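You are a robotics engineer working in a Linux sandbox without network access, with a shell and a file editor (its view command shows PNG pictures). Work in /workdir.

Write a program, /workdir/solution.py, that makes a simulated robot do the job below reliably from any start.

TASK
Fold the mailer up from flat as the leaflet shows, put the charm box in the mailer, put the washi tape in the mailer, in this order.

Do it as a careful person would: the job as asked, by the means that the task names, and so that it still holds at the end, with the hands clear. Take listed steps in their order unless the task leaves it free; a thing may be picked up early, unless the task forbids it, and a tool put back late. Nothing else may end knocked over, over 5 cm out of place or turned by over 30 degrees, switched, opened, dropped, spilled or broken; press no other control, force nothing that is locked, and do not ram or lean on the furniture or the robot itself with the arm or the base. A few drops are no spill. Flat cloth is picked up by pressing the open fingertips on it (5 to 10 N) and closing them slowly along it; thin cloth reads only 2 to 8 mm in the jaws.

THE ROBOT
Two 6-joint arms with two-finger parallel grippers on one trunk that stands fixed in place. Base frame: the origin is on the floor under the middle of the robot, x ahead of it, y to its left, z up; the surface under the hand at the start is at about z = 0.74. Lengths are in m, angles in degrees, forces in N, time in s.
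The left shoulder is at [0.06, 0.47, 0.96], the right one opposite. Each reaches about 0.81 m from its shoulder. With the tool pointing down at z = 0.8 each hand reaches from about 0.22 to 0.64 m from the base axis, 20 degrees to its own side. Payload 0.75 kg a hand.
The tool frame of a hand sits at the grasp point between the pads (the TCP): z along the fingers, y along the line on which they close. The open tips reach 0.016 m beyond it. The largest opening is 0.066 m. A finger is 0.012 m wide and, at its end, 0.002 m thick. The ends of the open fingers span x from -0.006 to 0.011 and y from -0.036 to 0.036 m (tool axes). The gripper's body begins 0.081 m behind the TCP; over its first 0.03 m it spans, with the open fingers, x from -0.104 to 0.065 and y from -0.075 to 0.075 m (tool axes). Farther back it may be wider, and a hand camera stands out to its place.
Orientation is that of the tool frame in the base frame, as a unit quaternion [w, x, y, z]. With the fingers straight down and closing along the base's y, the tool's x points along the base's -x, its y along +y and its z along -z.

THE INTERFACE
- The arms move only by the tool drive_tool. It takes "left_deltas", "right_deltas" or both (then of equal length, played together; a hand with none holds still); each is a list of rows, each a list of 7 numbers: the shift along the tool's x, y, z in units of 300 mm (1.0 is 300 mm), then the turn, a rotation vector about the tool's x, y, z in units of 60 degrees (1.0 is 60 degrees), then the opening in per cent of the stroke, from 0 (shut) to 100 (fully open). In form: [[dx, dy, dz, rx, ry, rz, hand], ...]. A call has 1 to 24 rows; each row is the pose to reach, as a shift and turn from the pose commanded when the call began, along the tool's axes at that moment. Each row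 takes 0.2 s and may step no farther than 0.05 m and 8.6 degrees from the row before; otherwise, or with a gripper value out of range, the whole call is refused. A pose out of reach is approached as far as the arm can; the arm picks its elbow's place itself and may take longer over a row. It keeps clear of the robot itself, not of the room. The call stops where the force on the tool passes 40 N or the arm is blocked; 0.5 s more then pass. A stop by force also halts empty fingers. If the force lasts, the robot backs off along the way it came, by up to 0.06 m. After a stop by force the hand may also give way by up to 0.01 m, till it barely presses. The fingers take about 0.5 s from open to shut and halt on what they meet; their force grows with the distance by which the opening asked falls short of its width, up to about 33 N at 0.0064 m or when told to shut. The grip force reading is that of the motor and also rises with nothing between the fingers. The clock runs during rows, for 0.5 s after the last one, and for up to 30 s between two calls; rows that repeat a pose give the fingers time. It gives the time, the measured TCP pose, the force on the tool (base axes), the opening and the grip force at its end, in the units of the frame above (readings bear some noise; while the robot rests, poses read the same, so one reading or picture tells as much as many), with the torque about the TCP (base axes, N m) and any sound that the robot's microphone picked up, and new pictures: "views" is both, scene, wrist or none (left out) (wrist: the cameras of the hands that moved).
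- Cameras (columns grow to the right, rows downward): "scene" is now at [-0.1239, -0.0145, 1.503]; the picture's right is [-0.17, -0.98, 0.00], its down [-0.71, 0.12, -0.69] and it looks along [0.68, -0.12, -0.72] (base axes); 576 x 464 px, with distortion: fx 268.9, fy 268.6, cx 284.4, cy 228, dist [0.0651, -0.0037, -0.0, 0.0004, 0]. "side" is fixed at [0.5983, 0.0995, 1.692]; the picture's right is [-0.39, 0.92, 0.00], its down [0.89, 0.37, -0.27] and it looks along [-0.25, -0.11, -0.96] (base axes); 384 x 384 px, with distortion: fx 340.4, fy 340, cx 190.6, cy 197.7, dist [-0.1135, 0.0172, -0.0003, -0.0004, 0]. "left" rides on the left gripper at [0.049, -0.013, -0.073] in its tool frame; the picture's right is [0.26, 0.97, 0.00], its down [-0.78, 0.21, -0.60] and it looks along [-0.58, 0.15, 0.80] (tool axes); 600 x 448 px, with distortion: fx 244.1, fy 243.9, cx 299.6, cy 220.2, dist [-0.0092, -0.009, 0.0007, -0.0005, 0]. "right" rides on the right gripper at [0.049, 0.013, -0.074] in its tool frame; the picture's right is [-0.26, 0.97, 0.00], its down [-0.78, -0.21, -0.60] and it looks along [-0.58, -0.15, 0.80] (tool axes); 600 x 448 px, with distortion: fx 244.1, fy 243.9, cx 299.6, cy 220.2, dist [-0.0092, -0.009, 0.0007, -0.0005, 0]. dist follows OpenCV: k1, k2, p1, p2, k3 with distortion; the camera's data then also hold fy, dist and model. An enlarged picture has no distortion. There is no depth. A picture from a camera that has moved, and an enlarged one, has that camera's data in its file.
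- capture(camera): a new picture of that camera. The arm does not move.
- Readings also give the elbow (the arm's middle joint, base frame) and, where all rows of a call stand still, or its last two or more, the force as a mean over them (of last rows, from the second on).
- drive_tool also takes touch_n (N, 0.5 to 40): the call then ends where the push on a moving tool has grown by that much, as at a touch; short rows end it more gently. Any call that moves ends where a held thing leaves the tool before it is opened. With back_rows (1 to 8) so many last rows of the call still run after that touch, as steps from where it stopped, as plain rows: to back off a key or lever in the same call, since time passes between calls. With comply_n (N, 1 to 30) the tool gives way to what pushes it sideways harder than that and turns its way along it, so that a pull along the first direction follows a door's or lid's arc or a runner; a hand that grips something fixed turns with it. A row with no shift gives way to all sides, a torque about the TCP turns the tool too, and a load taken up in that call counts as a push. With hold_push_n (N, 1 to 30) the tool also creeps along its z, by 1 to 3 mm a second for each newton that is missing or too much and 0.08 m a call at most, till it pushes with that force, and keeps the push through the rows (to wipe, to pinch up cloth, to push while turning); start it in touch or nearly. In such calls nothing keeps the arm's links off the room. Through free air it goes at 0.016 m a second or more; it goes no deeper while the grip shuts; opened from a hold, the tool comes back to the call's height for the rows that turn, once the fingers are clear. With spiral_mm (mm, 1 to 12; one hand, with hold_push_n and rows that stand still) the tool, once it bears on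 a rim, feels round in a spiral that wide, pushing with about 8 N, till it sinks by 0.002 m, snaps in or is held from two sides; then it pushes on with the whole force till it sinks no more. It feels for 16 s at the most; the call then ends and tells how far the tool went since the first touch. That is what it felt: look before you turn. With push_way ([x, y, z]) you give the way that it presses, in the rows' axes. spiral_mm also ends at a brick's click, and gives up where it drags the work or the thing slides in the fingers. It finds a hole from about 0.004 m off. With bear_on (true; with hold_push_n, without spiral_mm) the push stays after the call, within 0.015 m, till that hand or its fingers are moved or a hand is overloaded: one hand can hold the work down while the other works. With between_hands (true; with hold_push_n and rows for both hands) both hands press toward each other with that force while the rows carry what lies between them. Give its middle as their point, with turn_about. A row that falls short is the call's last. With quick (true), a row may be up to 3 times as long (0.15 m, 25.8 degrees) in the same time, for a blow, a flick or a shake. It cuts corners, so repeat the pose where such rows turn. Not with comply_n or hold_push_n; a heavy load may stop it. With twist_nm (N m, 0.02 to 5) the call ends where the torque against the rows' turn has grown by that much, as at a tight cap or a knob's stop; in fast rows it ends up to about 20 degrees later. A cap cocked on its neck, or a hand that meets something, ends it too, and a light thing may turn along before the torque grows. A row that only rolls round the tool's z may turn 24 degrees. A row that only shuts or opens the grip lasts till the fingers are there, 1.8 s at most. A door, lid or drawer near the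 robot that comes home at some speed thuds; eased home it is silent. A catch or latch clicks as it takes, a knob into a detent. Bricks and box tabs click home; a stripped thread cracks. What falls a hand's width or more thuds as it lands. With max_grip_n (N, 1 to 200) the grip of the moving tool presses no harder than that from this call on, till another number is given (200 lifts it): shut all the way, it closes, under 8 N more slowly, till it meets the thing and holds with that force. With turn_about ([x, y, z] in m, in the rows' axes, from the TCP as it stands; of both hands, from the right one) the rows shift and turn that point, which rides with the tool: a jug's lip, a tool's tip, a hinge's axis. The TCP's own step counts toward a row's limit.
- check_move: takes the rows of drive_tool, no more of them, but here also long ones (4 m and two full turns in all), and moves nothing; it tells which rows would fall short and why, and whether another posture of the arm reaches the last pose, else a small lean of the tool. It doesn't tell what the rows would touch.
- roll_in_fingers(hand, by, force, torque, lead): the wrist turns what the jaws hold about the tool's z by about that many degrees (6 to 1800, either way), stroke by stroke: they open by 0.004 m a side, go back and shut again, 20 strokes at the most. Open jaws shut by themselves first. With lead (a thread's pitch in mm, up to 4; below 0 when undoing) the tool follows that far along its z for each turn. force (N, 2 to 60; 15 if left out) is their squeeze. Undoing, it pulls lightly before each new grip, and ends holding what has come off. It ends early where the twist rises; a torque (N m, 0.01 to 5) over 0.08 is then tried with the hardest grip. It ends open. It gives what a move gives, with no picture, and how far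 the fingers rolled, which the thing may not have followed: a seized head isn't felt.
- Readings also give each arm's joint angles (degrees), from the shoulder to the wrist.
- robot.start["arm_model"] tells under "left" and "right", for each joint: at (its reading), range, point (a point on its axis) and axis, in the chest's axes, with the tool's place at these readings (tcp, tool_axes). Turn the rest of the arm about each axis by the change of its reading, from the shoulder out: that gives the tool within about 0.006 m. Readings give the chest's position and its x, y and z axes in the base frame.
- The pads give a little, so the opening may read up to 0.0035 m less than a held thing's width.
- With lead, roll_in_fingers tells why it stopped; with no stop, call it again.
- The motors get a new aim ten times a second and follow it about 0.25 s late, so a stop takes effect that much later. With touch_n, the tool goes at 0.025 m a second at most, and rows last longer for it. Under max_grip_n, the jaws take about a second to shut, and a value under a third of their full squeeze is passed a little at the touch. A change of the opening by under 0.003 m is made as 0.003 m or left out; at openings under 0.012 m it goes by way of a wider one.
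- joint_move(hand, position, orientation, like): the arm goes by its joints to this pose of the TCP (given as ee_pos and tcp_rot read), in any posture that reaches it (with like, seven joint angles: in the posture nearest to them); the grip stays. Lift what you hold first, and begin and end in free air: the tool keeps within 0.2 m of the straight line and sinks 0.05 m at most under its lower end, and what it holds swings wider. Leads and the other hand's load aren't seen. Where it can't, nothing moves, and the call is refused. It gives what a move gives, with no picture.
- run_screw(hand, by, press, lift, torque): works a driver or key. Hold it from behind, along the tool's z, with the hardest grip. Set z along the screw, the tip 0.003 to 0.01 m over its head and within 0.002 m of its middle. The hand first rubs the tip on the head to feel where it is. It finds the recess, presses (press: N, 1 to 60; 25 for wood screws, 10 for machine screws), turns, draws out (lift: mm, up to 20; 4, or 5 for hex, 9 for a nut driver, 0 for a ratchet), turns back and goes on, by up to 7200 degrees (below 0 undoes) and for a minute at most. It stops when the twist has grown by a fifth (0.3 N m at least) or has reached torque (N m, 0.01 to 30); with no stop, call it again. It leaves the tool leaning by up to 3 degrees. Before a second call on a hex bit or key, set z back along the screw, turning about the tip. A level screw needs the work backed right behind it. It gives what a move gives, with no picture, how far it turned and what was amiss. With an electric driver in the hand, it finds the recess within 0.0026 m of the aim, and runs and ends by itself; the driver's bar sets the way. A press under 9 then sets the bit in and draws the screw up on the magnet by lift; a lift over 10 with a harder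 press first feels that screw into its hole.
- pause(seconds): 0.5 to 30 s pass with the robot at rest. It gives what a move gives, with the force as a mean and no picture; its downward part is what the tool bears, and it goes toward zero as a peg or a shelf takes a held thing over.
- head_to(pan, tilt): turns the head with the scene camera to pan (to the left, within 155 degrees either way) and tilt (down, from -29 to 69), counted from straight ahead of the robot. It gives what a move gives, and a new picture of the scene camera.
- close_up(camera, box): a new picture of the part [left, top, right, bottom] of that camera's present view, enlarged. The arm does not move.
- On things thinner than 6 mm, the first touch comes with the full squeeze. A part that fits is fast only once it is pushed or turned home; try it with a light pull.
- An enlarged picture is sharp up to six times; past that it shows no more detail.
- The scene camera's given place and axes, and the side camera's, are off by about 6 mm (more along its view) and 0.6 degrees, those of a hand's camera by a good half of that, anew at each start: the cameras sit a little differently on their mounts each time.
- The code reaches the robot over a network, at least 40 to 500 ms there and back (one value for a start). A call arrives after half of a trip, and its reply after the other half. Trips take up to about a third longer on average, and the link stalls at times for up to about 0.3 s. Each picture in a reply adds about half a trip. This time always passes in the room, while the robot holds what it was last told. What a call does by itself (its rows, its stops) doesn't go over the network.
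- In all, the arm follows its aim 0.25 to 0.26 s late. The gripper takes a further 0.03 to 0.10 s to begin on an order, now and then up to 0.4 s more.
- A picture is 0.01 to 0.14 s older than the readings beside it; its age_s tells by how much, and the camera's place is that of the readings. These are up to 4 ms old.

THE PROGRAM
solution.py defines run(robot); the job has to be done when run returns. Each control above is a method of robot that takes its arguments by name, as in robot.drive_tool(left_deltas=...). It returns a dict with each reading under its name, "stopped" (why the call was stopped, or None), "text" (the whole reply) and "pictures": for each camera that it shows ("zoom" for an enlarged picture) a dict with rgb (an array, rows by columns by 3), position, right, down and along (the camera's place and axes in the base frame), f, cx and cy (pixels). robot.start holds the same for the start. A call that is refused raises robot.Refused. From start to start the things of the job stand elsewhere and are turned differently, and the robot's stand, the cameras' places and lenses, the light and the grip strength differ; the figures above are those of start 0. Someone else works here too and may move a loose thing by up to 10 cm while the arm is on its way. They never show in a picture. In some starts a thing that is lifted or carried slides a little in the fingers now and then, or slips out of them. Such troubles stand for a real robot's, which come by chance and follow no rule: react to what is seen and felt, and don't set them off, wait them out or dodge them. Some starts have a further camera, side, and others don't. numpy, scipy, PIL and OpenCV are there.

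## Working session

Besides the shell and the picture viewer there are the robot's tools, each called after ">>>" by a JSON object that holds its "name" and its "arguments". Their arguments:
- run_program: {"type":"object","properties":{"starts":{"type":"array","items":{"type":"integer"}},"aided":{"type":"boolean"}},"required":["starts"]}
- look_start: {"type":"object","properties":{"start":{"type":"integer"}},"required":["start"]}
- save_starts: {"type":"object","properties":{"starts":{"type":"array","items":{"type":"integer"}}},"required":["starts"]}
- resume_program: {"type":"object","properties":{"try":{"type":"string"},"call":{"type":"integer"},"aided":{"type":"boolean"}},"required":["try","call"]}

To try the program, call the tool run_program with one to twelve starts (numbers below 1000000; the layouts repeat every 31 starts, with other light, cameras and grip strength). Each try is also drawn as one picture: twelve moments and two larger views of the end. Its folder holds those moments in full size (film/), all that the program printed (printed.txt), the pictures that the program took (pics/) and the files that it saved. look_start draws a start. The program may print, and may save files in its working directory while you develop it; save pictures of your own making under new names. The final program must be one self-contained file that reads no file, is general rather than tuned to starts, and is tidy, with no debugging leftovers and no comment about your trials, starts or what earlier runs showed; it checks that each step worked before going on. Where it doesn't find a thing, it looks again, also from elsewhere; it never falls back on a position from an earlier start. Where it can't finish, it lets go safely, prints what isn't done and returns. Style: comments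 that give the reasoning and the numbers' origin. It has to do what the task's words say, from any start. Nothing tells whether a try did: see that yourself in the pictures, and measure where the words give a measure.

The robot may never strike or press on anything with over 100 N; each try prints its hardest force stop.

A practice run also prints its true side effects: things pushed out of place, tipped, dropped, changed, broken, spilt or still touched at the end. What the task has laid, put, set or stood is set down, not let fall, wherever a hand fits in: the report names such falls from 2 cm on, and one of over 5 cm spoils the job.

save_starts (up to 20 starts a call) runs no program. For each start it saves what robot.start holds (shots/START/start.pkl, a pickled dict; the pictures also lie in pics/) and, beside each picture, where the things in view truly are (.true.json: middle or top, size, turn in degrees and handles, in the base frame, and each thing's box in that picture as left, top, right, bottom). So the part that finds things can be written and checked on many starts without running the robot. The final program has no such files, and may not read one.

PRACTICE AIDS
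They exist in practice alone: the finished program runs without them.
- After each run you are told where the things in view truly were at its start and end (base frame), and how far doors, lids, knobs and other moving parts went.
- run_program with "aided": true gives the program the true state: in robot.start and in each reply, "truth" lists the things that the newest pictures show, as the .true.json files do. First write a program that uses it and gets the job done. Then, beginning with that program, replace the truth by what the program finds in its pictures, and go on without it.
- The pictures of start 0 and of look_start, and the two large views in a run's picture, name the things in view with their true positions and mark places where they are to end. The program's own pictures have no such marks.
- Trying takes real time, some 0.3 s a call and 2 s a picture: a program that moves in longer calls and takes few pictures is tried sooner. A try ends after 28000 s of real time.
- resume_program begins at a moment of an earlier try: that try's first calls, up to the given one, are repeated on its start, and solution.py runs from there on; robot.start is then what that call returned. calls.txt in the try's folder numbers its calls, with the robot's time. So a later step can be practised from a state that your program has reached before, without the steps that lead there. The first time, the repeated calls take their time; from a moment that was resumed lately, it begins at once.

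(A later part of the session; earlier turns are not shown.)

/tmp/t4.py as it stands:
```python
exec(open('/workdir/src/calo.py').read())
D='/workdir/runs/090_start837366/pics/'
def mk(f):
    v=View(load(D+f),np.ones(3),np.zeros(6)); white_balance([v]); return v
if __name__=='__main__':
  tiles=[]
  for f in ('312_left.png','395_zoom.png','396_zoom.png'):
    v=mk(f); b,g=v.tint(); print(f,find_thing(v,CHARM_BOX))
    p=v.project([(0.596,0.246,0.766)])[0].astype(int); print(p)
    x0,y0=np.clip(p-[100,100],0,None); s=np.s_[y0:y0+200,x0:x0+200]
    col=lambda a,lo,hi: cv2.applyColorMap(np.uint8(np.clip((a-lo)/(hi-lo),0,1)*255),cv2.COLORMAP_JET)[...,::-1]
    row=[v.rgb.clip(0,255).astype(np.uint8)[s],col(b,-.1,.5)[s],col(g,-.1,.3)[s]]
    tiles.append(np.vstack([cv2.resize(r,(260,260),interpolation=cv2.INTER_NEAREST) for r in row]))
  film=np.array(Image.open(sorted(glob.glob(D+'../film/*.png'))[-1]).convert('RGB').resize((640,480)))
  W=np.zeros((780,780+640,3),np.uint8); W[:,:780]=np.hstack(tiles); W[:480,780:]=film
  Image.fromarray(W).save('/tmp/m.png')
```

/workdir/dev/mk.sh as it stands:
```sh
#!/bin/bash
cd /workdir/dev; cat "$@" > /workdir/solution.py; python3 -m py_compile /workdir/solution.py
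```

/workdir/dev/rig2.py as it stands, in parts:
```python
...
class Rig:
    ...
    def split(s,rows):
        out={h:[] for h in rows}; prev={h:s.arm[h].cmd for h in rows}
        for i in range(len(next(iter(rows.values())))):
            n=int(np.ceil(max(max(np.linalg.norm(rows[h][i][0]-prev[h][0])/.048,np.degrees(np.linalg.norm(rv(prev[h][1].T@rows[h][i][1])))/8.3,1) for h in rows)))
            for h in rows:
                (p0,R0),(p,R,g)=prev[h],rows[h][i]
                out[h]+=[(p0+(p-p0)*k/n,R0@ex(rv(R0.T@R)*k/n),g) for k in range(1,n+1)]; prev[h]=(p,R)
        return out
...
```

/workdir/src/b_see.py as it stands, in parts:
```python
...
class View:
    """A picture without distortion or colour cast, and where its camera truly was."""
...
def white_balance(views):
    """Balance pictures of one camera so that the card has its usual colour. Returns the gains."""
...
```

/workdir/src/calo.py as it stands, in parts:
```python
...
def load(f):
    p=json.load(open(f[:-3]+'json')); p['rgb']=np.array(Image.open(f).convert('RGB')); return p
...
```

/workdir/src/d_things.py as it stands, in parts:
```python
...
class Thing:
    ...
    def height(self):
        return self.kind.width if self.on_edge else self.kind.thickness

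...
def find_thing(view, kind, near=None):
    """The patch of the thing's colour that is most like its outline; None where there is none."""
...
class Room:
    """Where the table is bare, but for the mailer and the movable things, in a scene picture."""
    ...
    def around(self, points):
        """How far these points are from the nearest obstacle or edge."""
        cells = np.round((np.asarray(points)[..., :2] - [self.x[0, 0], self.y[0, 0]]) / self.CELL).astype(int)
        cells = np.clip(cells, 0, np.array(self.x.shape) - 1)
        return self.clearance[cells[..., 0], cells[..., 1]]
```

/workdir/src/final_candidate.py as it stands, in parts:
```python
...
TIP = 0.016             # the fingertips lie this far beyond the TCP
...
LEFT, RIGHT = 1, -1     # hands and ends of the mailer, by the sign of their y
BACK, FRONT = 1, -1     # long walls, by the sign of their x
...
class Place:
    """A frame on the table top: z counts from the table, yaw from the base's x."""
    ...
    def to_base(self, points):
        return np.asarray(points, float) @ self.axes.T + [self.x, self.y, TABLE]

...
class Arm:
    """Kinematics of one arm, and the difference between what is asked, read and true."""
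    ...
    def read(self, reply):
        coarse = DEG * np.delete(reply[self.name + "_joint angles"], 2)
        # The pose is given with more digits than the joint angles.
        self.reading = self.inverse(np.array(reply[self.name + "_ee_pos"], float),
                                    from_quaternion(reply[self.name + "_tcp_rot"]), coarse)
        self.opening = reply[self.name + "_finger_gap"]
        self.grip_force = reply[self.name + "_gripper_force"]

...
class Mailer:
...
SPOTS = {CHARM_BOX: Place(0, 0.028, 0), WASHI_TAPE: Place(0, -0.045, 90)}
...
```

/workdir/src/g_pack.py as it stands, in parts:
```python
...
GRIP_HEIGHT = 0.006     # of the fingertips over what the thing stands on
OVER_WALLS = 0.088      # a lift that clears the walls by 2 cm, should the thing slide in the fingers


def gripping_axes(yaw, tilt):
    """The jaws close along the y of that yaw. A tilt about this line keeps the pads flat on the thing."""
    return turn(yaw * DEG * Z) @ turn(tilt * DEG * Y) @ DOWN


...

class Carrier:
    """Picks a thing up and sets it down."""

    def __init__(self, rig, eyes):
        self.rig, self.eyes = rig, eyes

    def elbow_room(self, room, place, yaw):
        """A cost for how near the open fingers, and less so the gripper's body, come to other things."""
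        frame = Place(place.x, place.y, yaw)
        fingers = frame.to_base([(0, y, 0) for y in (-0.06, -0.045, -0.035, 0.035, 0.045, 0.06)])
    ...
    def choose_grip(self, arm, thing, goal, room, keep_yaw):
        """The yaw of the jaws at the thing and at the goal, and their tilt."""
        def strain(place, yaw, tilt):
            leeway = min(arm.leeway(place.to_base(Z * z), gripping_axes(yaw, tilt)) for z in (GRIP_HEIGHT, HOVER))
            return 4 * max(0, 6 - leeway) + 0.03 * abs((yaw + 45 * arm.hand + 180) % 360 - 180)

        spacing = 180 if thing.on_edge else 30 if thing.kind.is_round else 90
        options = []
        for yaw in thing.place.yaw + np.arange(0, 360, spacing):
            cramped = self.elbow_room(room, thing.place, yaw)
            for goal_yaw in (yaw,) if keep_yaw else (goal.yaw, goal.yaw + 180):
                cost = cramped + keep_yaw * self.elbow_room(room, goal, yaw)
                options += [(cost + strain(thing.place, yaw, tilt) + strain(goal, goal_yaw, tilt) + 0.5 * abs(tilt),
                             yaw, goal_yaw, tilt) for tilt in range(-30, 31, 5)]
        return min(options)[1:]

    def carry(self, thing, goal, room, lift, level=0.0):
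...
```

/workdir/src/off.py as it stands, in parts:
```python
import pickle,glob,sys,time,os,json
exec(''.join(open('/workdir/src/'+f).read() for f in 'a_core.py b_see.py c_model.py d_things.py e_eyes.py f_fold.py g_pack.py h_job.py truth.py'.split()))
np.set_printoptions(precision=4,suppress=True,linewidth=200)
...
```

```bash
cd /workdir/src; cat h_job.py; cat calo.py; cat ends.py; cat mk.sh
```

```text
# ---------------------------------------------------------------- the job

# The arms reach round the back wall only with the mailer near them, and round everything else
# only with it a little farther off. Found by tracing the joints through the folds.
STATIONS = {BACK: Place(0.397, 0.012, 6), FRONT: Place(0.457, 0, -6)}
# x and y ranges, in the mailer's frame, of the blank and of where a hand comes as low as the things.
BLANK_AREA = [((-0.13, 0.13), (-0.168, 0.168)), ((-0.068, 0.068), (-0.243, 0.243))]
HAND_AREA = {BACK: [((0.06, 0.16), (0.1, 0.31))],
             FRONT: [((-0.18, -0.07), (0.1, 0.31)), ((-0.02, 0.02), (-0.3, 0.3))]}
# Where the things go in the mailer; the jaws close along these y, which keeps the fingers off
# the walls and off the first thing.
SPOTS = {CHARM_BOX: Place(0, 0.028, 0), WASHI_TAPE: Place(0, -0.045, 90)}
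ATTEMPTS = 7


def points_in(areas, place):
    return place.to_base([(x, y, 0) for xs, ys in areas for x in np.linspace(*xs, 14) for y in np.linspace(*ys, 40)])


class Job:
    def __init__(self, robot):
        self.rig = Rig(robot)
        self.eyes = Eyes(self.rig)
        self.folder = Folder(self.rig, self.eyes)
        self.carrier = Carrier(self.rig, self.eyes)
        self.stations = STATIONS
        self.attempts = Counter()

    def count(self, name, *which):
        """The number of earlier attempts at this; gives up after too many."""
        self.attempts[(name, *which)] += 1
        if self.attempts[(name, *which)] > ATTEMPTS:
            raise GiveUp(f"{ATTEMPTS} attempts to {name.replace('_', ' ')} have failed")
        return self.attempts[(name, *which)] - 1

    def withdraw(self):
        """Let go and draw back along the fingers. The lower hand goes last, as it may hold the mailer down."""
        for arm in sorted(self.rig.arms.values(), key=lambda arm: -arm.fingertip()[2]):
            tip, tool = BASE.from_base(arm.fingertip()), arm.forward(arm.reading + arm.offset)[1]
            back = tip - 0.04 * tool[:, 2]
            gap = min(STROKE, arm.opening + 0.012) if arm.opening > 0.001 else 0.0
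            path = [Aim(point, tool, gap) for point in (tip, tip, tip, back, back + Z * max(0, HOVER + 0.03 - back[2]))]
            with suppress(Blocked):
                self.rig.move(BASE, {arm.hand: path}, step=0.02, max_grip_n=200)

    def choose_stations(self):
        """Shift the work sideways where that keeps it clear of a thing that must stay."""
        things = [self.eyes.find(kind) for kind in SPOTS]
        room = Room(self.eyes.overview(), things)

        def clearance(stations):    # beside the mailer; in front it may overhang the table's edge
            points = np.vstack([points_in(BLANK_AREA + HAND_AREA[side], place) for side, place in stations.items()])
            return min(room.around(points[points[:, 0] > 0.38]).min(), 0.012)

        self.stations = max(({side: place.changed("y", by) for side, place in STATIONS.items()}
                             for by in (0, 0.01, -0.01, 0.02, -0.02)), key=clearance)

    def make_room(self):
        """Set the things to pack aside where the blank will sweep or a hand come near them."""
        stops = [self.eyes.mailer.place, self.stations[BACK], self.stations[FRONT]]
        sweep = [a.towards(b, part) for a, b in zip(stops, stops[1:]) for part in np.linspace(0, 1, 5)]
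        points = [points_in(BLANK_AREA, place) for place in sweep]
        points += [points_in(HAND_AREA[side], place) for side, place in self.stations.items()]
        area = cKDTree(np.vstack(points)[:, :2])
        for kind in SPOTS:
            reach = kind.width * (0.5 if kind.is_round else 0.71) + 0.012
            while area.query((thing := self.eyes.find(kind)).place.point)[0] < reach:
                self.count("set aside the " + kind.name)
                room = Room(self.eyes.overview(), [thing])
                spots = np.c_[room.x.ravel(), room.y.ravel()]
                in_reach = spots[:, 0] < 0.58
                spots = spots[in_reach & (area.query(spots)[0] > reach + 0.012) & (room.around(spots) > 0.07)]
                if not len(spots):
                    print(f"There is no room to set the {kind.name} aside.")
                    break
                spot = spots[np.argmin(np.linalg.norm(spots - thing.place.point, axis=1))]
                free = room.around(np.linspace(thing.place.point, spot, 20)).min() > 0.04
                self.attempt(self.carrier.carry, thing, Place(*spot), room, 0.012 if free else 0.05)

    def attempt(self, action, *arguments):
        """The action's result, or else the trouble that has ended it."""
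        try:
            return action(*arguments)
        except (Blocked, Moved) as trouble:
            print(f"{action.__name__}: {trouble}")
            self.withdraw()
            return trouble

    def next_for_wall(self, side):
        """The next fold for a long wall, with its arguments; None once the wall stands."""
        folds, folder = self.eyes.mailer.folds, self.folder
        wall, ear = folds["wall", side], folds["ear", side, LEFT]
        # A wall that leans out holds its ears up in the way of the side walls; some degrees do no harm.
        if wall > 88 - 1.5 * self.attempts["fold_wall", side]:
            return None
        if wall < LIFTED:
            return folder.lift_ear if ear < 14 else folder.crank_wall, side
        return folder.flatten_ear if ear > 13 and wall < 65 else folder.fold_wall, side

    def next_for_ends(self):
        """The next fold for the ears and side walls; None once both ends are locked."""
        folds, folder = self.eyes.mailer.folds, self.folder
        for end in (LEFT, RIGHT):
            for side in (BACK, FRONT):
                if folds["ear", side, end] < 75 and folds["side", end] < 30:
                    return folder.tuck_ear, side, end
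        for end in (LEFT, RIGHT):
            if folds["side", end] < LIFTED and folds["curl", end] < CURLED:
                return folder.lift_side_wall, end
            if folds["side", end] < 72:     # unless it is caught inside, a rolled wall springs back to 50 degrees
                return folder.roll_side_wall, end
            if folder.clicks[end] < 2 and self.attempts["lock_side_wall", end] < 3:
                return folder.lock_side_wall, end
        return None

    def fold_until_done(self, choose, station):
        """Make the fold that the pictures call for, and look again, till there is none."""
        self.make_room()
        self.eyes.look()
        while step := choose():
            fold, *arguments = step
            mailer, drags = self.eyes.mailer, ("drag", *arguments, fold.__name__)
            sides = [mailer.folds["side", end] for end in (LEFT, RIGHT)]
            # A drag presses a lifted side wall flat again, and with both up two hands don't fit on the mailer.
            slack = 0.018 + 0.006 * self.attempts[drags] + 0.02 * any(LIFTED <= side < 30 for side in sides)
            if mailer.place.distance(station) > slack and min(sides) < 30:
                outcomes = self.attempt(self.folder.drag, station, self.count(*drags))
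            else:
                outcomes = self.attempt(fold, *arguments, self.count(fold.__name__, *arguments))
            if isinstance(outcomes, Blocked):       # anything may have happened, or a thing lies in the way
                self.eyes.look([mailer.folds])
                self.make_room()
            self.eyes.look([] if isinstance(outcomes, Exception) else outcomes)

    def fold(self):
        self.eyes.calibrate()
        self.choose_stations()
        for side in (BACK, FRONT):
            self.fold_until_done(partial(self.next_for_wall, side), self.stations[side])
        self.fold_until_done(self.next_for_ends, self.stations[FRONT])
        for end in (LEFT, RIGHT):
            if self.folder.clicks[end] < 2:
                print(f"The {HAND_NAME[end]} side wall stays rolled, but not both its tabs were heard to click.")

    def pack(self, kind):
        """Carry the thing into the mailer, till a picture shows it there."""
        set_down = False
        while True:
            thing = self.eyes.find(kind)
            mailer = self.eyes.locate()
            inside = -beyond_walls(mailer, thing.place.to_base(Z))
            # A thing that has fallen in is set down properly, unless it lies too near a wall for the fingers.
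            if inside > 0.008 and (set_down or inside < 0.045):
                return
            self.count("pack the " + kind.name)
            goal = Place(*mailer.place.to_base((*SPOTS[kind].point, 0))[:2], mailer.place.yaw + SPOTS[kind].yaw)
            room = Room(self.eyes.overview(), [thing])
            set_down = not self.attempt(self.carrier.carry, thing, goal, room, OVER_WALLS, CARD)


def run(robot):
    job = Job(robot)
    steps = [("fold the mailer", job.fold)] + [(f"put the {kind.name} in", partial(job.pack, kind)) for kind in SPOTS]
    for number, (_, step) in enumerate(steps):
        try:
            step()
        except (GiveUp, Blocked, robot.Refused) as trouble:
            print(f"Stopped: {trouble}. Not done: {', '.join(name for name, _ in steps[number:])}.")
            with suppress(Blocked, robot.Refused):
                job.withdraw()
                job.eyes.raise_hands()
            return
    print("The mailer is folded, and the charm box and the washi tape are in it.")
exec(open('/workdir/src/off.py').read())
def load(f):
    p=json.load(open(f[:-3]+'json')); p['rgb']=np.array(Image.open(f).convert('RGB')); return p
def surveys(R):
    """each: (zoom call n, [12 wrist calls])"""
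    out=[]; cur=[]; zoom=None
    for n,name,k,r in R.calls:
        if name=='close_up':
            if len(cur)==12: out.append((zoom,cur))
            cur=[]; zoom=n
        elif name=='drive_tool' and k.get('views')=='wrist' and 'left_deltas' in k and 'right_deltas' in k: cur.append((n,r))
    if len(cur)==12: out.append((zoom,cur))
    return out
def build(R,zoom,cur):
    arms={h:Arm(h,_start) for h in (LEFT,RIGHT)}
    hv=[]
    for h in (LEFT,RIGHT):
        vs=[]
        for n,r in cur:
            arms[h].read(r); vs.append(View(load(R.file(n,HAND_NAME[h])),np.ones(3),np.zeros(6),arms[h]))
        white_balance(vs); hv.append(vs)
    ov=View(load(R.file(zoom-1,'zoom')),np.ones(3),np.zeros(6)); g=white_balance([ov])
    sv=View(load(R.file(zoom,'zoom')),g,np.zeros(6))
    return arms,hv,sv,find_blank(sv)
import sys,glob
from PIL import Image, ImageDraw
ds=[d for a in sys.argv[1:] for d in sorted(glob.glob(f'/workdir/runs/{a}_*'))]
tiles=[]
for d in ds:
    f=sorted(glob.glob(d+'/pics/*_zoom.png'),key=lambda p:int(p.split('/')[-1].split('_')[0]))[-1]
    im=Image.open(f).convert('RGB'); im.thumbnail((400,330)); ImageDraw.Draw(im).text((4,4),d.split('_start')[1],fill=(255,0,0)); tiles.append(im)
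W=Image.new('RGB',(1200,330*((len(tiles)+2)//3)))
for i,t in enumerate(tiles): W.paste(t,(400*(i%3),330*(i//3)))
W.save('/tmp/m.png')
#!/bin/bash
cd /workdir/src; cat "$@" > /workdir/solution.py; python3 -m py_compile /workdir/solution.py
```

View /workdir/runs/090_start837366/pics/395_zoom.png

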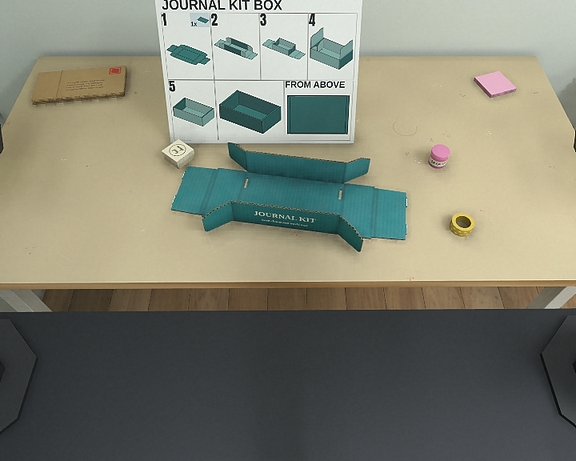

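```bash
cd /workdir/src; cat a_core.py
```

```text
"""Fold a roll-end mailer up from its flat blank, then put the charm box and the washi tape in it.

The arms are soft and their joint readings are degrees off, so the program first calibrates
arms and cameras on the flat blank. It then follows the leaflet: long walls up, ears in, side
walls up and rolled over the ears till their tabs click into the floor. One hand holds the
floor down while the other folds. Before and after every fold a model of the mailer is fitted
to a picture; a fold that has not taken is made again.

Lengths are in m, forces in N. Joint angles are in radians, all other angles in degrees.
"""
import re
from collections import Counter
from contextlib import suppress
from dataclasses import astuple, dataclass, replace
from functools import partial

import cv2
import numpy as np
from scipy.optimize import least_squares
from scipy.spatial import cKDTree

X, Y, Z = np.eye(3)
DEG = np.pi / 180
TABLE = 0.74            # height of the table top
TIP = 0.016             # the fingertips lie this far beyond the TCP
STROKE = 0.066          # widest opening
HOVER = 0.1             # fingertips at this height pass over standing walls
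LEFT, RIGHT = 1, -1     # hands and ends of the mailer, by the sign of their y
BACK, FRONT = 1, -1     # long walls, by the sign of their x
HAND_NAME = {LEFT: "left", RIGHT: "right"}


class Blocked(Exception):
    """A move was stopped or fell short."""


class Moved(Exception):
    """A thing is no longer where it was seen."""


class GiveUp(Exception):
    """The job cannot be finished."""


# ---------------------------------------------------------------- geometry

def turn(vector):
    """Rotation matrix of a rotation vector (radians)."""
    return cv2.Rodrigues(np.asarray(vector, float))[0]


def turn_of(matrix):
    """Rotation vector of a rotation matrix."""
    return cv2.Rodrigues(np.ascontiguousarray(matrix))[0].ravel()


def from_quaternion(quaternion):
    w, v = quaternion[0], np.array(quaternion[1:], float)
    return turn(v * 2 * np.arctan2(np.linalg.norm(v), w) / max(np.linalg.norm(v), 1e-12))


def polar(angle):
    return np.array([np.cos(angle * DEG), np.sin(angle * DEG)])


def length(vector):
    return float(np.linalg.norm(vector))


@dataclass
class Place:
    """A frame on the table top: z counts from the table, yaw from the base's x."""
    x: float = 0.0
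    y: float = 0.0
    yaw: float = 0.0

    @property
    def point(self):
        return np.array([self.x, self.y])

    @property
    def axes(self):
        return turn(self.yaw * DEG * Z)

    def to_base(self, points):
        return np.asarray(points, float) @ self.axes.T + [self.x, self.y, TABLE]

    def from_base(self, points):
        return (np.asarray(points, float) - [self.x, self.y, TABLE]) @ self.axes

    def changed(self, name, by):
        return replace(self, **{name: getattr(self, name) + by})

    def towards(self, other, part):
        return Place(*(a + (b - a) * part for a, b in zip(astuple(self), astuple(other))))

    def distance(self, other, radius=0.12):
        """How far a point at that radius can lie apart in the two frames."""
        return length(self.point - other.point) + radius * abs(self.yaw - other.yaw) * DEG


DOWN = np.diag([-1.0, 1.0, -1.0])       # fingers straight down, closing along y


def jaws_along(hand, lean, pitch=0.0):
    """Tool axes with the jaws along y. The tips lean towards the middle and pitch towards +x."""
    return turn(-hand * lean * DEG * X) @ turn(-pitch * DEG * Y) @ DOWN


def jaws_across(hand, lean, pitch=0.0):
    """As jaws_along, but the jaws close along x, and the camera is on the outer side."""
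    return turn(-pitch * DEG * Y) @ turn(-hand * lean * DEG * X) @ turn(-hand * 90 * DEG * Z) @ DOWN


# ---------------------------------------------------------------- arms

# Links and joint ranges as robot.start["arm_model"] gives them; its third joint is fixed.
UPPER_ARM, FOREARM, WRIST_TO_TCP = np.array([0.06, 0.0, 0.3]), 0.3, 0.1997
JOINT_LOW = DEG * np.array([-175, -104, 13, -175, -105, -175])
JOINT_HIGH = DEG * np.array([175, 70, 178, 175, 126, 175])
# How the joints follow their aim, fitted to commanded and measured poses: the sag per N m of
# the arm's weight, the lag from friction, and the stiffness (N m per radian) against a push.
SAG = DEG * np.array([0, 0.14, 0.16, 0.6, 0.5, 0])
FRICTION = DEG * np.array([0.22, 0.75, 0.52, 0.25, 0.2, 0.35])
STIFFNESS = np.array([100, 220, 200, 15, 35, 12.0])


@dataclass
class Aim:
    """A waypoint for one hand, in the frame of the move."""
    tip: tuple                  # where the working fingertip is to be
    axes: np.ndarray            # tool axes
    gap: float = 0.0            # opening
    finger: int = 0             # the working finger, by the sign of its tool y; 0: between the tips
    push: tuple = (0, 0, 0)     # force that the fingertip is to exert there
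    squeeze: bool = False       # shut the jaws on something as thick as gap
    swing: bool = False         # go by the joints, which keeps big turns clear of the wrist's limits


def lever(finger, gap):
    """The working fingertip in tool axes."""
    return np.array([0, finger * gap / 2, TIP])


class Arm:
    """Kinematics of one arm, and the difference between what is asked, read and true."""

    def __init__(self, hand, reply):
        self.hand, self.name = hand, HAND_NAME[hand]
        self.shoulder = np.array([0.06, 0.47 * hand, 0.96])
        self.offset = np.zeros(6)       # true joint angles less their readings
        self.mount = np.zeros(6)        # true place of the hand's camera less the given one
        self.read(reply)
        self.settle()

    def chain(self, q):
        """TCP, tool axes, and a point on and the direction of each joint's axis."""
        up = -self.hand * Z
        a = turn(q[0] * up)
        b = a @ turn(q[1] * Y)
        c = b @ turn(q[2] * Y)
        d = c @ turn(q[3] * up)
        e = d @ turn(q[4] * Y)
        tool = e @ turn(q[5] * up)
        elbow = self.shoulder + b @ UPPER_ARM
        wrist = elbow + c[:, 2] * FOREARM
        points = np.array([self.shoulder, self.shoulder, elbow, wrist, wrist, wrist])
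        axes = np.array([up, b @ Y, c @ Y, d @ up, e @ Y, tool @ up])
        return wrist + tool[:, 2] * WRIST_TO_TCP, tool, points, axes

    def forward(self, q):
        return self.chain(q)[:2]

    def inverse(self, tcp, tool, near=None):
        """Joint angles with the elbow up, and the wrist bent forwards or else as in near."""
        reach = tcp - WRIST_TO_TCP * tool[:, 2] - self.shoulder
        upper, kink = length(UPPER_ARM), np.arctan2(UPPER_ARM[0], UPPER_ARM[2])
        bend = np.arccos(np.clip((reach @ reach - upper ** 2 - FOREARM ** 2) / (2 * upper * FOREARM), -1, 1))
        tilt = np.arctan2(length(reach[:2]), reach[2]) - np.arctan2(
            FOREARM * np.sin(bend), upper + FOREARM * np.cos(bend))
        heading = np.arctan2(reach[1], reach[0])
        w = (turn(heading * Z) @ turn((tilt + bend) * Y)).T @ tool
        q = np.array([-self.hand * heading, tilt - kink, bend + kink,
                      -self.hand * np.arctan2(w[1, 2], w[0, 2]), np.arccos(np.clip(w[2, 2], -1, 1)),
                      -self.hand * np.arctan2(w[2, 1], -w[2, 0])])
        if near is None:
            return q
        flipped = q * [1, 1, 1, 1, -1, 1] + [0, 0, 0, np.pi, 0, np.pi]
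        changes = [(option - near + np.pi) % (2 * np.pi) - np.pi for option in (q, flipped)]
        return near + min(changes, key=lambda change: np.abs(change).sum())

    def leeway(self, tip, tool):
        """By how many degrees the joints stay inside their ranges with the fingertips there."""
        q = self.inverse(tip - TIP * tool[:, 2], tool)
        # Near its straight position the wrist would have to whirl round, so it stays bent by 15 degrees.
        return min(*(q - JOINT_LOW), *(JOINT_HIGH - q), q[4] - 15 * DEG) / DEG

    def sag(self, q):
        """How far the arm's own weight (three point masses, kg) bends each joint."""
        _, tool, points, axes = self.chain(q)
        shoulder, elbow, wrist = points[1:4]
        torque = np.zeros(6)
        for mass, centre, n in ((0.8, (shoulder + elbow) / 2, 2), (0.9, (elbow + wrist) / 2, 3),
                                (0.9, wrist + 0.07 * tool[:, 2], 6)):
            torque[:n] += (np.cross(centre - points[:n], -9.81 * mass * Z) * axes[:n]).sum(1)
        return SAG * torque

    def read(self, reply):
        coarse = DEG * np.delete(reply[self.name + "_joint angles"], 2)
        # The pose is given with more digits than the joint angles.
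        self.reading = self.inverse(np.array(reply[self.name + "_ee_pos"], float),
                                    from_quaternion(reply[self.name + "_tcp_rot"]), coarse)
        self.opening = reply[self.name + "_finger_gap"]
        self.grip_force = reply[self.name + "_gripper_force"]

    def settle(self):
        """Take the arm's present posture for its aim, as the robot does after a stop."""
        self.q = self.reading + self.offset
        self.command = self.forward(self.reading - self.sag(self.q))
        self.lag = np.zeros(6)
        self.push = np.zeros(3)
        self.gap = self.asked_gap = float(np.clip(self.opening, 0, STROKE))

    def anchor(self):
        """Rows count from the commanded pose, which no reading gives: infer it from where the free arm rests."""
        miss = self.reading + self.offset - self.q
        # Only a part of it is taken, as the friction adds a millimetre of chance.
        self.command = self.forward(self.inverse(*self.command, self.q) + 0.6 * miss)

    def fingertip(self, finger=0):
        """Where the fingertip truly is."""
        tcp, tool = self.forward(self.reading + self.offset)
        return tcp + tool @ lever(finger, self.opening)

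    def command_for(self, q, push, tip):
        """The pose to ask for so that the joints truly come to q while the tip pushes."""
        self.lag = np.clip(self.lag + (q - self.q) / (0.15 * DEG), -1, 1)
        self.q = q
        tcp, tool, points, axes = self.chain(q)
        torque = np.cross(axes, tcp + tool @ tip - points) @ push
        asked = q - self.offset - self.sag(q) + FRICTION * self.lag + torque / STIFFNESS
        return self.forward(np.clip(asked, JOINT_LOW + 0.002, JOINT_HIGH - 0.002))

    def leg(self, aim, place, step):
        """The way to an aim: the number of rows it needs, and a function that makes a row."""
        q0, push0, gap0 = self.q, self.push, self.gap
        tcp0, tool0 = self.forward(q0)
        tip0, tip1 = tcp0 + tool0 @ lever(aim.finger, gap0), place.to_base(aim.tip)
        tool1, push1 = place.axes @ aim.axes, place.axes @ np.array(aim.push, float)
        q1 = self.inverse(tip1 - tool1 @ lever(aim.finger, aim.gap), tool1)
        twist = turn_of(tool0.T @ tool1)
        # A row makes at most 6 degrees, 4 N or 12 mm of opening, so that the arm keeps up.
        rows = max(length(tip1 - tip0) / step, length(twist) / (6 * DEG), length(push1 - push0) / 4,
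                   abs(aim.gap - gap0) / 0.012, np.abs(q1 - q0).max() / (7 * DEG) * aim.swing)

        def row(part):
            self.gap = gap0 + (aim.gap - gap0) * part
            self.push = push0 + (push1 - push0) * part
            tip = lever(aim.finger, self.gap)
            if aim.swing:
                tcp, tool = self.forward(q0 + (q1 - q0) * part)
                tcp = tcp + Z * max(0, min(tip0[2], tip1[2]) - (tcp + tool @ tip)[2])   # no dip on the way
            else:
                tool = tool0 @ turn(twist * part)
                tcp = tip0 + (tip1 - tip0) * part - tool @ tip
            # Openings under 12 mm go by way of wider ones, so none is asked for on the way.
            self.asked_gap = 0.0 if aim.squeeze else max(self.gap, min(aim.gap, 0.012)) * (aim.gap > 0)
            return (*self.command_for(self.inverse(tcp, tool, self.q), self.push, tip), self.asked_gap)

        return rows, row


class Rig:
    """Both arms: turns lists of waypoints into drive_tool calls."""

    def __init__(self, robot):
        self.robot = robot
        self.arms = {hand: Arm(hand, robot.start) for hand in (LEFT, RIGHT)}
        self.clicks = 0         # heard so far

    def note(self, reply):
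        for arm in self.arms.values():
            if arm.name + "_ee_pos" in reply:
                arm.read(reply)
        self.clicks += str(reply.get("heard", "")).count("click")
        return reply

    def move(self, place, paths, step=0.025, wait=0, carrying=False, **options):
        """Take each hand through its waypoints, in step with the other; wait adds rows at rest."""
        rows = {hand: [] for hand in paths}
        for i in range(max(map(len, paths.values()))):
            legs = {hand: self.arms[hand].leg(path[min(i, len(path) - 1)], place, step)
                    for hand, path in paths.items()}
            count = max(1, int(np.ceil(max(need for need, _ in legs.values()) - 1e-6)))
            for hand, (_, row) in legs.items():
                rows[hand] += [row(k / count) for k in range(1, count + 1)]
        return self.play({hand: part + part[-1:] * wait for hand, part in rows.items()}, carrying, options)

    def within_limits(self, rows):
        """Add rows where a step would pass the interface's 0.05 m or 8.6 degrees."""
        last = {hand: self.arms[hand].command for hand in rows}
        result = {hand: [] for hand in rows}
        for row in zip(*rows.values()):
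            steps = {hand: (tcp - last[hand][0], turn_of(last[hand][1].T @ tool), gap)
                     for hand, (tcp, tool, gap) in zip(rows, row)}
            count = int(np.ceil(max(max(length(shift) / 0.048, length(twist) / (8.3 * DEG), 1)
                                    for shift, twist, _ in steps.values())))
            for hand, (shift, twist, gap) in steps.items():
                tcp, tool = last[hand]
                result[hand] += [(tcp + shift * k / count, tool @ turn(twist * k / count), gap)
                                 for k in range(1, count + 1)]
                last[hand] = result[hand][-1][:2]
        return result

    def play(self, rows, carrying, options):
        """Send the rows, 24 to a call. Pictures, if asked for, come with the last call."""
        views = options.pop("views", "none")
        resumed = 0
        while True:
            rows = self.within_limits(rows)
            count = len(next(iter(rows.values())))
            deltas = {}
            for hand, part in rows.items():
                arm = self.arms[hand]
                tcp0, tool0 = arm.command
                deltas[arm.name + "_deltas"] = [
                    np.r_[tool0.T @ (tcp - tcp0) / 0.3, turn_of(tool0.T @ tool) / (60 * DEG),
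                          np.clip(100 * gap / STROKE, 0, 100)].tolist() for tcp, tool, gap in part[:24]]
                arm.command = part[:24][-1][:2]
            reply = self.note(self.robot.drive_tool(**deltas, **options, views=views if count <= 24 else "none"))
            stop = reply["stopped"] or ""
            if "held thing" in stop and not carrying and resumed < 6:
                # Card that swings out from between the fingers counts as a lost load: go on from there.
                resumed += 1
                done = int(re.search(r"row (\d+)", stop).group(1)) - 1
                rows = {hand: rows[hand][done:] if hand in rows else [(*arm.command, arm.asked_gap)] * (count - done)
                        for hand, arm in self.arms.items()}
                for arm in self.arms.values():
                    arm.command = arm.forward(arm.reading - arm.sag(arm.q))
            elif stop or "out of reach" in reply["text"]:
                for hand in self.arms if stop else rows:
                    self.arms[hand].settle()
                raise Blocked(stop or "a pose was out of reach")
            elif count > 24:
                rows = {hand: part[24:] for hand, part in rows.items()}
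            else:
                for arm in map(self.arms.get, rows):
                    if arm.fingertip()[2] > TABLE + 0.8 * HOVER:
                        arm.anchor()
                return reply
```

```bash
cd /workdir/src; cp g_pack.py /tmp/g_pack_v3.py
python3 - <<'E'
s=open('g_pack.py').read()
s=s.replace('''OVER_WALLS = 0.088      # a lift that clears the walls by 2 cm, should the thing slide in the fingers
''','''OVER_WALLS = 0.088      # a lift that clears the walls by 2 cm, should the thing slide in the fingers
# The underside of the gripper's body, from the fingertips in tool axes, as the robot's description gives it.
BODY = np.array([(x, y, -0.081 - TIP) for x in (-0.104, -0.02, 0.065) for y in (-0.075, 0, 0.075)])
''')
s=s.replace('''class Carrier:
''','''def overhang(room, place, yaw, tilt):
    """A cost for how far the gripper's body reaches over what stands behind the place.

    The body passes over small things. The leaflet is tall, but it leans back by 6 cm at the body's height.
    """
    body = place.to_base(Z * GRIP_HEIGHT) + BODY @ gripping_axes(yaw, tilt).T
    covered = [room.around(body - X * nearer) == 0 for nearer in np.arange(0.01, 0.11, 0.01)]
    depth = 0.01 * np.cumprod(covered, 0).sum(0) * (body[:, 0] > place.x)
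    return 1000 * max(0, depth.max() - 0.04)


class Carrier:
''')
s=s.replace('''                options += [(cost + strain(thing.place, yaw, tilt) + strain(goal, goal_yaw, tilt) + 0.5 * abs(tilt),
                             yaw, goal_yaw, tilt) for tilt in range(-30, 31, 5)]
''','''                options += [(cost + strain(thing.place, yaw, tilt) + strain(goal, goal_yaw, tilt) + 0.5 * abs(tilt)
                             + overhang(room, thing.place, yaw, tilt), yaw, goal_yaw, tilt)
                            for tilt in range(-30, 31, 5)]
''')
open('g_pack.py','w').write(s)
E
cat off.py; sed -i '/^warnings.simplefilter/,$d' /tmp/t8.py; python3 -W ignore /tmp/t8.py; ls /workdir/shots | head -40; cat /workdir/shots/0/pics/*scene.true.json | head -c 2500
```

```text
import pickle,glob,sys,time,os,json
exec(''.join(open('/workdir/src/'+f).read() for f in 'a_core.py b_see.py c_model.py d_things.py e_eyes.py f_fold.py g_pack.py h_job.py truth.py'.split()))
np.set_printoptions(precision=4,suppress=True,linewidth=200)
from PIL import Image
_start=pickle.load(open('/workdir/shots/2/start.pkl','rb'))
class Run:
    def __init__(s,name):
        s.dir=glob.glob(f'/workdir/runs/{name}*')[0] if not os.path.isdir(f'/workdir/runs/{name}') else f'/workdir/runs/{name}'
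        s.__dict__.update(pickle.load(open(s.dir+'/dev.pkl','rb')))
        pre=sorted({f.split('_')[0] for f in os.listdir(s.dir+'/pics')},key=int)
        ns=[n for n,name,k,r in s.calls if name in('head_to','close_up','capture') or k.get('views','none')!='none']
        s.pic=dict(zip(ns[::-1],pre[::-1]))
    def file(s,n,cam): return f'{s.dir}/pics/{s.pic[n]}_{cam}.png'
    def files(s,*ns): return [f for n in ns if n in s.pic for f in sorted(glob.glob(f'{s.dir}/pics/{s.pic[n]}_*.png'))]
    def view(s,m):
        f=s.file(m['n'],HAND_NAME[m['hand']] if m['hand'] else 'zoom'); p=json.load(open(f[:-3]+'json')); p['rgb']=np.array(Image.open(f).convert('RGB'))
        arm=None
        if m['hand']: arm=Arm(m['hand'],_start); arm.reading=m['reading']; arm.offset=m['offset']
        return View(p,m.get('gains',np.ones(3)),m['error'],arm)
def unplain(m): return Mailer(Place(*m[0]),dict(m[1]))
[ 0.647  -0.1425  0.74  ] [0.6448 0.2871 0.74  ] 0.42961604880682175 0.252 (array([ 0.8114, -0.1416,  0.992 ]), array([0.8142, 0.2873, 0.992 ]))
lean 33.11814652380678
-37.36056273158903 -37.36056273158903 -5 clear -0.0007773100962732427 leeway 12.797240083614405
-37.36056273158903 -9 -10 clear 0.011979854114445243 leeway 16.702847483922334
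0
1
10
11
12
13
14
15
16
17
18
19
2
3
4
5
500001
6
600000
600001
600002
600003
600004
600005
600006
600007
600008
600009
600010
600011
600012
600013
600014
600015
600016
600017
600018
600019
600020
600021
{"time_s": 0.0, "things": [{"name": "mailer", "centre": [0.406, 0.003, 0.741], "size": [0.216, 0.133, 0.003], "yaw": -105.0, "tilt": 0, "foot_top_z": [0.74, 0.743], "box": [216, 255, 286, 293]}, {"name": "charm box", "centre": [0.522, 0.284, 0.753], "size": [0.05, 0.05, 0.026], "yaw": 86.0, "tilt": 0, "foot_top_z": [0.74, 0.766], "box": [158, 247, 178, 264]}, {"name": "mailer inside", "top": [0.41, 0.002, 0.743], "size": [0.172, 0.106], "yaw": -105.0}, {"name": "washi tape", "centre": [0.509, -0.24, 0.75], "size": [0.044, 0.044, 0.02], "yaw": 11.0, "tilt": 0, "foot_top_z": [0.74, 0.76], "box": [309, 234, 322, 245]}, {"name": "mailer right wall top", "centre": [0.36, -0.165, 0.741], "moves": "turns", "axis": [-0.96, 0.26, 0.0], "pivot": [0.361, -0.162, 0.741], "now": 0.0, "shut_open": [90.0, 0.0], "box": [303, 261, 306, 294]}, {"name": "mailer right outer wall", "centre": [0.369, -0.132, 0.741], "moves": "turns", "axis": [-0.96, 0.26, 0.0], "pivot": [0.378, -0.101, 0.741], "now": 0.0, "shut_open": [90.0, 0.0], "box": [283, 259, 304, 295]}, {"name": "mailer right inner wall", "centre": [0.351, -0.198, 0.741], "handles": [[0.345, -0.221, 0.741]], "moves": "turns", "axis": [-0.96, 0.26, 0.0], "pivot": [0.359, -0.169, 0.741], "now": 0.0, "shut_open": [90.0, 0.0], "box": [304, 261, 325, 295]}, {"name": "mailer right back ear", "centre": [0.464, -0.152, 0.741], "handles": [[0.454, -0.175, 0.741]], "moves": "turns", "axis": [-0.96, 0.26, 0.0], "pivot": [0.474, -0.124, 0.741], "now": 0.0, "shut_open": [90.0, 0.0], "box": [285, 246, 303, 260]}, {"name": "mailer right front ear",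 "centre": [0.277, -0.101, 0.741], "handles": [[0.275, -0.126, 0.741]], "moves": "turns", "axis": [-0.96, 0.26, 0.0], "pivot": [0.283, -0.072, 0.741], "now": 0.0, "shut_open": [90.0, 0.0], "box": [280, 293, 301, 311]}, {"name": "mailer left front ear", "centre": [0.348, 0.159, 0.741], "handles": [[0.359, 0.181, 0.741]], "moves": "turns", "axis": [0.96, -0.26, 0.0], "pivot": [0.339, 0.131, 0.741], "now": 0.0, "shut_open": [90.0, 0.0], "box": [193, 287, 217, 305]}, {"name": "mailer front wall", "centre": [0.312, 0.029, 0.741], "moves": "turns", "axis": [0.26, 0.96, 0.0], "pivot": [0.342, 0.021, 0.741], "now": 0.0, "shut_open": [90.0, 0.0], "box": [211, 287, 282, 312]}, {"name": "mailer left outer wall", "centre": [0.443, 0.138, 0.741], "moves": "turns", "axis": [0.96, -0.26, 0.0], "pivot": [0.435, 0.108, 0.741], "now": 0.0, "shut_open": [90.0, 0.0], "box": [196, 253, 226, 288]}, {"name": "maile
```

```bash
cd /workdir/src; sed -i 's/return 1000 \* max(0, depth.max() - 0.04)/return 1000 * max(0, depth.max() - 0.03)/' g_pack.py; python3 -W ignore /tmp/t8.py
cat > /tmp/t9.py <<'E'
exec(open('/workdir/src/calo.py').read())
new_overhang=overhang
class E: mailer=Mailer(Place(.457,0,-6),{('wall',BACK):90})
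C=Carrier(None,E)
n=ch=0
for d in sorted(glob.glob('/workdir/runs/08[5-8]_*')+glob.glob('/workdir/runs/090_*')):
    fs=sorted(glob.glob(d+'/pics/*_zoom.png'),key=lambda p:int(p.split('/')[-1].split('_')[0]))
    # overviews are the wide ones
    vs=[load(f) for f in fs]; wide=[p for p in vs if p['f']<1.02*min(q['f'] for q in vs)]
    for p in (wide[0],wide[-4] if len(wide)>4 else wide[-1]):
        v=View(p,np.ones(3),np.zeros(6)); white_balance([v])
        for kind in SPOTS:
            th=find_thing(v,kind)
            if not th: continue
            room=Room(v,[th]); arm=Arm(LEFT if th.place.y>0 else RIGHT,_start)
            goal=Place(.457,0,-6+SPOTS[kind].yaw)
            res=[]
            for f in (lambda *a:0,new_overhang):
                overhang=f; res.append(np.round(C.choose_grip(arm,th,goal,room,False)))
            n+=1
            if (res[0]!=res[1]).any(): ch+=1; print(d[-14:],kind.name,np.round(th.place.point,3),res)
print(n,ch)
E
python3 -W ignore /tmp/t9.py
```

```text
[ 0.647  -0.1425  0.74  ] [0.6448 0.2871 0.74  ] 0.42961604880682175 0.252 (array([ 0.8114, -0.1416,  0.992 ]), array([0.8142, 0.2873, 0.992 ]))
lean 33.11814652380678
-37.36056273158903 -37.36056273158903 -10 clear 0.011979854114445243 leeway 16.702847483922334
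-37.36056273158903 -9 -10 clear 0.011979854114445243 leeway 16.702847483922334
88_start310000 washi tape [ 0.488 -0.295] [array([118.,  84., -10.]), array([-62., 264.,  10.])]
75 1
```

```bash
cd /workdir/src; ./mk.sh a_core.py b_see.py c_model.py d_things.py e_eyes.py f_fold.py g_pack.py h_job.py; cp ../solution.py final_v4.py; awk 'length>120' ../solution.py | wc -l; python3 - <<'E'
s=open('/workdir/solution.py').read(); print('\n\n\n\n' in s, len(s.splitlines()))
E
diff final_v3.py final_v4.py
```

```text
0
False 1633
795,798c795,799
<     # Shade shifts the tints a little, so patches are cut out at several levels.
<     for level in (0.45, 0.25, 0.7):
<         closed = cv2.morphologyEx((strength > level).astype(np.uint8), cv2.MORPH_CLOSE, np.ones((3, 3)))
<         coloured = without_slivers(closed, 3)
---
>     # Shade shifts the tints a little, so patches are cut out at several levels. The upper limits part the
>     # cream lid from anything white that it touches, which has about twice its strength.
>     for low, high in ((0.45, np.inf), (0.25, np.inf), (0.7, np.inf), (0.45, 1.3), (0.45, 1.65)):
>         between = (strength > low) & ~grow(without_slivers(strength > high, 3), 2)
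>         coloured = without_slivers(cv2.morphologyEx(between.astype(np.uint8), cv2.MORPH_CLOSE, np.ones((3, 3))), 3)
801c802
<             on_table = 0.15 < x < 0.78 and abs(y) < 0.7
---
>             on_table = 0.15 < x < 0.76 and abs(y) < 0.65
1344a1346,1347
> # The underside of the gripper's body, from the fingertips in tool axes, as the robot's description gives it.
> BODY = np.array([(x, y, -0.081 - TIP) for x in (-0.104, -0.02, 0.065) for y in (-0.075, 0, 0.075)])
1356a1360,1370
> def overhang(room, place, yaw, tilt):
>     """A cost for how far the gripper's body reaches over what stands behind the place.
> 
>     The body passes over small things. The leaflet is tall, but it leans back by 6 cm at the body's height.
>     """
>     body = place.to_base(Z * GRIP_HEIGHT) + BODY @ gripping_axes(yaw, tilt).T
>     covered = [room.around(body - X * nearer) == 0 for nearer in np.arange(0.01, 0.11, 0.01)]
>     depth = 0.01 * np.cumprod(covered, 0).sum(0) * (body[:, 0] > place.x)
>     return 1000 * max(0, depth.max() - 0.03)
> 
> 
1385,1386c1399,1401
<                 options += [(cost + strain(thing.place, yaw, tilt) + strain(goal, goal_yaw, tilt) + 0.5 * abs(tilt),
<                              yaw, goal_yaw, tilt) for tilt in range(-30, 31, 5)]
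---
>                 options += [(cost + strain(thing.place, yaw, tilt) + strain(goal, goal_yaw, tilt) + 0.5 * abs(tilt)
>                              + overhang(room, thing.place, yaw, tilt), yaw, goal_yaw, tilt)
>                             for tilt in range(-30, 31, 5)]
```

>>> {"name": "run_program", "arguments": {"starts": [837366]}}

```text
start 837366: the program ran to its end; ended at 705 s after 334 calls; force stops 2, the hardest at 40 N; side effects: none; picture: runs/091_start837366/film.png
truly, at the start (base frame, m): mailer middle [0.447, 0.005, 0.741], turned -62.0 degrees; charm box middle [0.508, 0.291, 0.753], turned 44.0 degrees; mailer inside top [0.451, 0.007, 0.743], turned -62.0 degrees; washi tape middle [0.404, -0.298, 0.75], turned 27.0 degrees; mailer left inner wall middle [0.349, 0.19, 0.741], turned to 0.0 degrees (shut 90.0, open 0.0); mailer left wall top middle [0.365, 0.159, 0.741], turned to 0.0 degrees (shut 90.0, open 0.0); mailer left outer wall middle [0.381, 0.129, 0.741], turned to 0.0 degrees (shut 90.0, open 0.0); mailer left front ear middle [0.298, 0.078, 0.741], turned to 0.0 degrees (shut 90.0, open 0.0); mailer right front ear middle [0.425, -0.159, 0.741], turned to 0.0 degrees (shut 90.0, open 0.0); mailer front wall middle [0.361, -0.041, 0.741], turned to 0.0 degrees (shut 90.0, open 0.0); mailer left back ear middle [0.469, 0.17, 0.741], turned to 0.0 degrees (shut 90.0, open 0.0); mailer right outer wall middle [0.513, -0.118, 0.741], turned to 0.0 degrees (shut 90.0, open 0.0); mailer right wall top middle [0.53, -0.149, 0.741], turned to 0.0 degrees (shut 90.0, open 0.0); mailer right inner wall middle [0.546, -0.179, 0.741], turned to 0.0 degrees (shut 90.0, open 0.0); mailer back wall middle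 [0.534, 0.051, 0.741], turned to 0.0 degrees (shut 90.0, open 0.0); mailer right back ear middle [0.596, -0.068, 0.741], turned to 0.0 degrees (shut 90.0, open 0.0)
truly, at the end (base frame, m): mailer middle [0.463, 0.002, 0.741], turned -99.0 degrees; charm box middle [0.467, 0.03, 0.756], turned 81.0 degrees; mailer inside top [0.467, 0.001, 0.743], turned -99.0 degrees; washi tape middle [0.456, -0.033, 0.753], turned 54.0 degrees; mailer right wall top middle [0.446, -0.102, 0.805], turned to 80.1 degrees (shut 90.0, open 0.0); mailer left wall top middle [0.48, 0.106, 0.805], turned to 80.3 degrees (shut 90.0, open 0.0); mailer left front ear middle [0.444, 0.111, 0.772], turned to 89.6 degrees (shut 90.0, open 0.0); mailer right outer wall middle [0.446, -0.105, 0.773], turned to 89.6 degrees (shut 90.0, open 0.0); mailer right inner wall middle [0.447, -0.098, 0.775], turned to 99.2 degrees (shut 90.0, open 0.0); mailer left outer wall middle [0.481, 0.109, 0.773], turned to 89.6 degrees (shut 90.0, open 0.0); mailer left inner wall middle [0.48, 0.102, 0.775], turned to 99.0 degrees (shut 90.0, open 0.0); mailer right back ear middle [0.483, -0.108, 0.772], turned to 89.6 degrees (shut 90.0, open 0.0); mailer left back ear middle [0.517, 0.1, 0.772], turned to 89.6 degrees (shut 90.0, open 0.0); sequin pot middle [0.58, -0.33, 0.759], turned -90.0 degrees; mailer front wall middle [0.398, 0.013, 0.773], turned to 90.4 degrees (shut 90.0, open 0.0); mailer back wall middle [0.529, -0.009, 0.773], turned to 89.2 degrees (shut 90.0, open 0.0)
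truly, parts that move: mailer left inner wall turns from 90 (shut) to 0 (open) degrees: 0 at the start, -0.2 to 109.9 on the way, 99 at the end; mailer left wall top turns from 90 (shut) to 0 (open) degrees: 0 at the start, 0 to 98.5 on the way, 80.3 at the end; mailer left outer wall turns from 90 (shut) to 0 (open) degrees: 0 at the start, -2.8 to 90.4 on the way, 89.6 at the end; mailer left front ear turns from 90 (shut) to 0 (open) degrees: 0 at the start, -78.8 to 172 on the way, 89.6 at the end; mailer right front ear turns from 90 (shut) to 0 (open) degrees: 0 at the start, -78.8 to 172 on the way, 89.6 at the end; mailer front wall turns from 90 (shut) to 0 (open) degrees: 0 at the start, -0.1 to 161.6 on the way, 90.4 at the end; mailer left back ear turns from 90 (shut) to 0 (open) degrees: 0 at the start, -75.8 to 172 on the way, 89.6 at the end; mailer right outer wall turns from 90 (shut) to 0 (open) degrees: 0 at the start, 0 to 90.4 on the way, 89.6 at the end
fold_wall: stopped in row 8 (right hand): the force on the tool passed its limit at 40 N (the readings are from after the stop); the commanded pose is now the measured one
fold_wall: stopped in row 7 (right hand): the force on the tool passed its limit at 40 N (the readings are from after the stop); the commanded pose is now the measured one
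The mailer is folded, and the charm box and the washi tape are in it.
```

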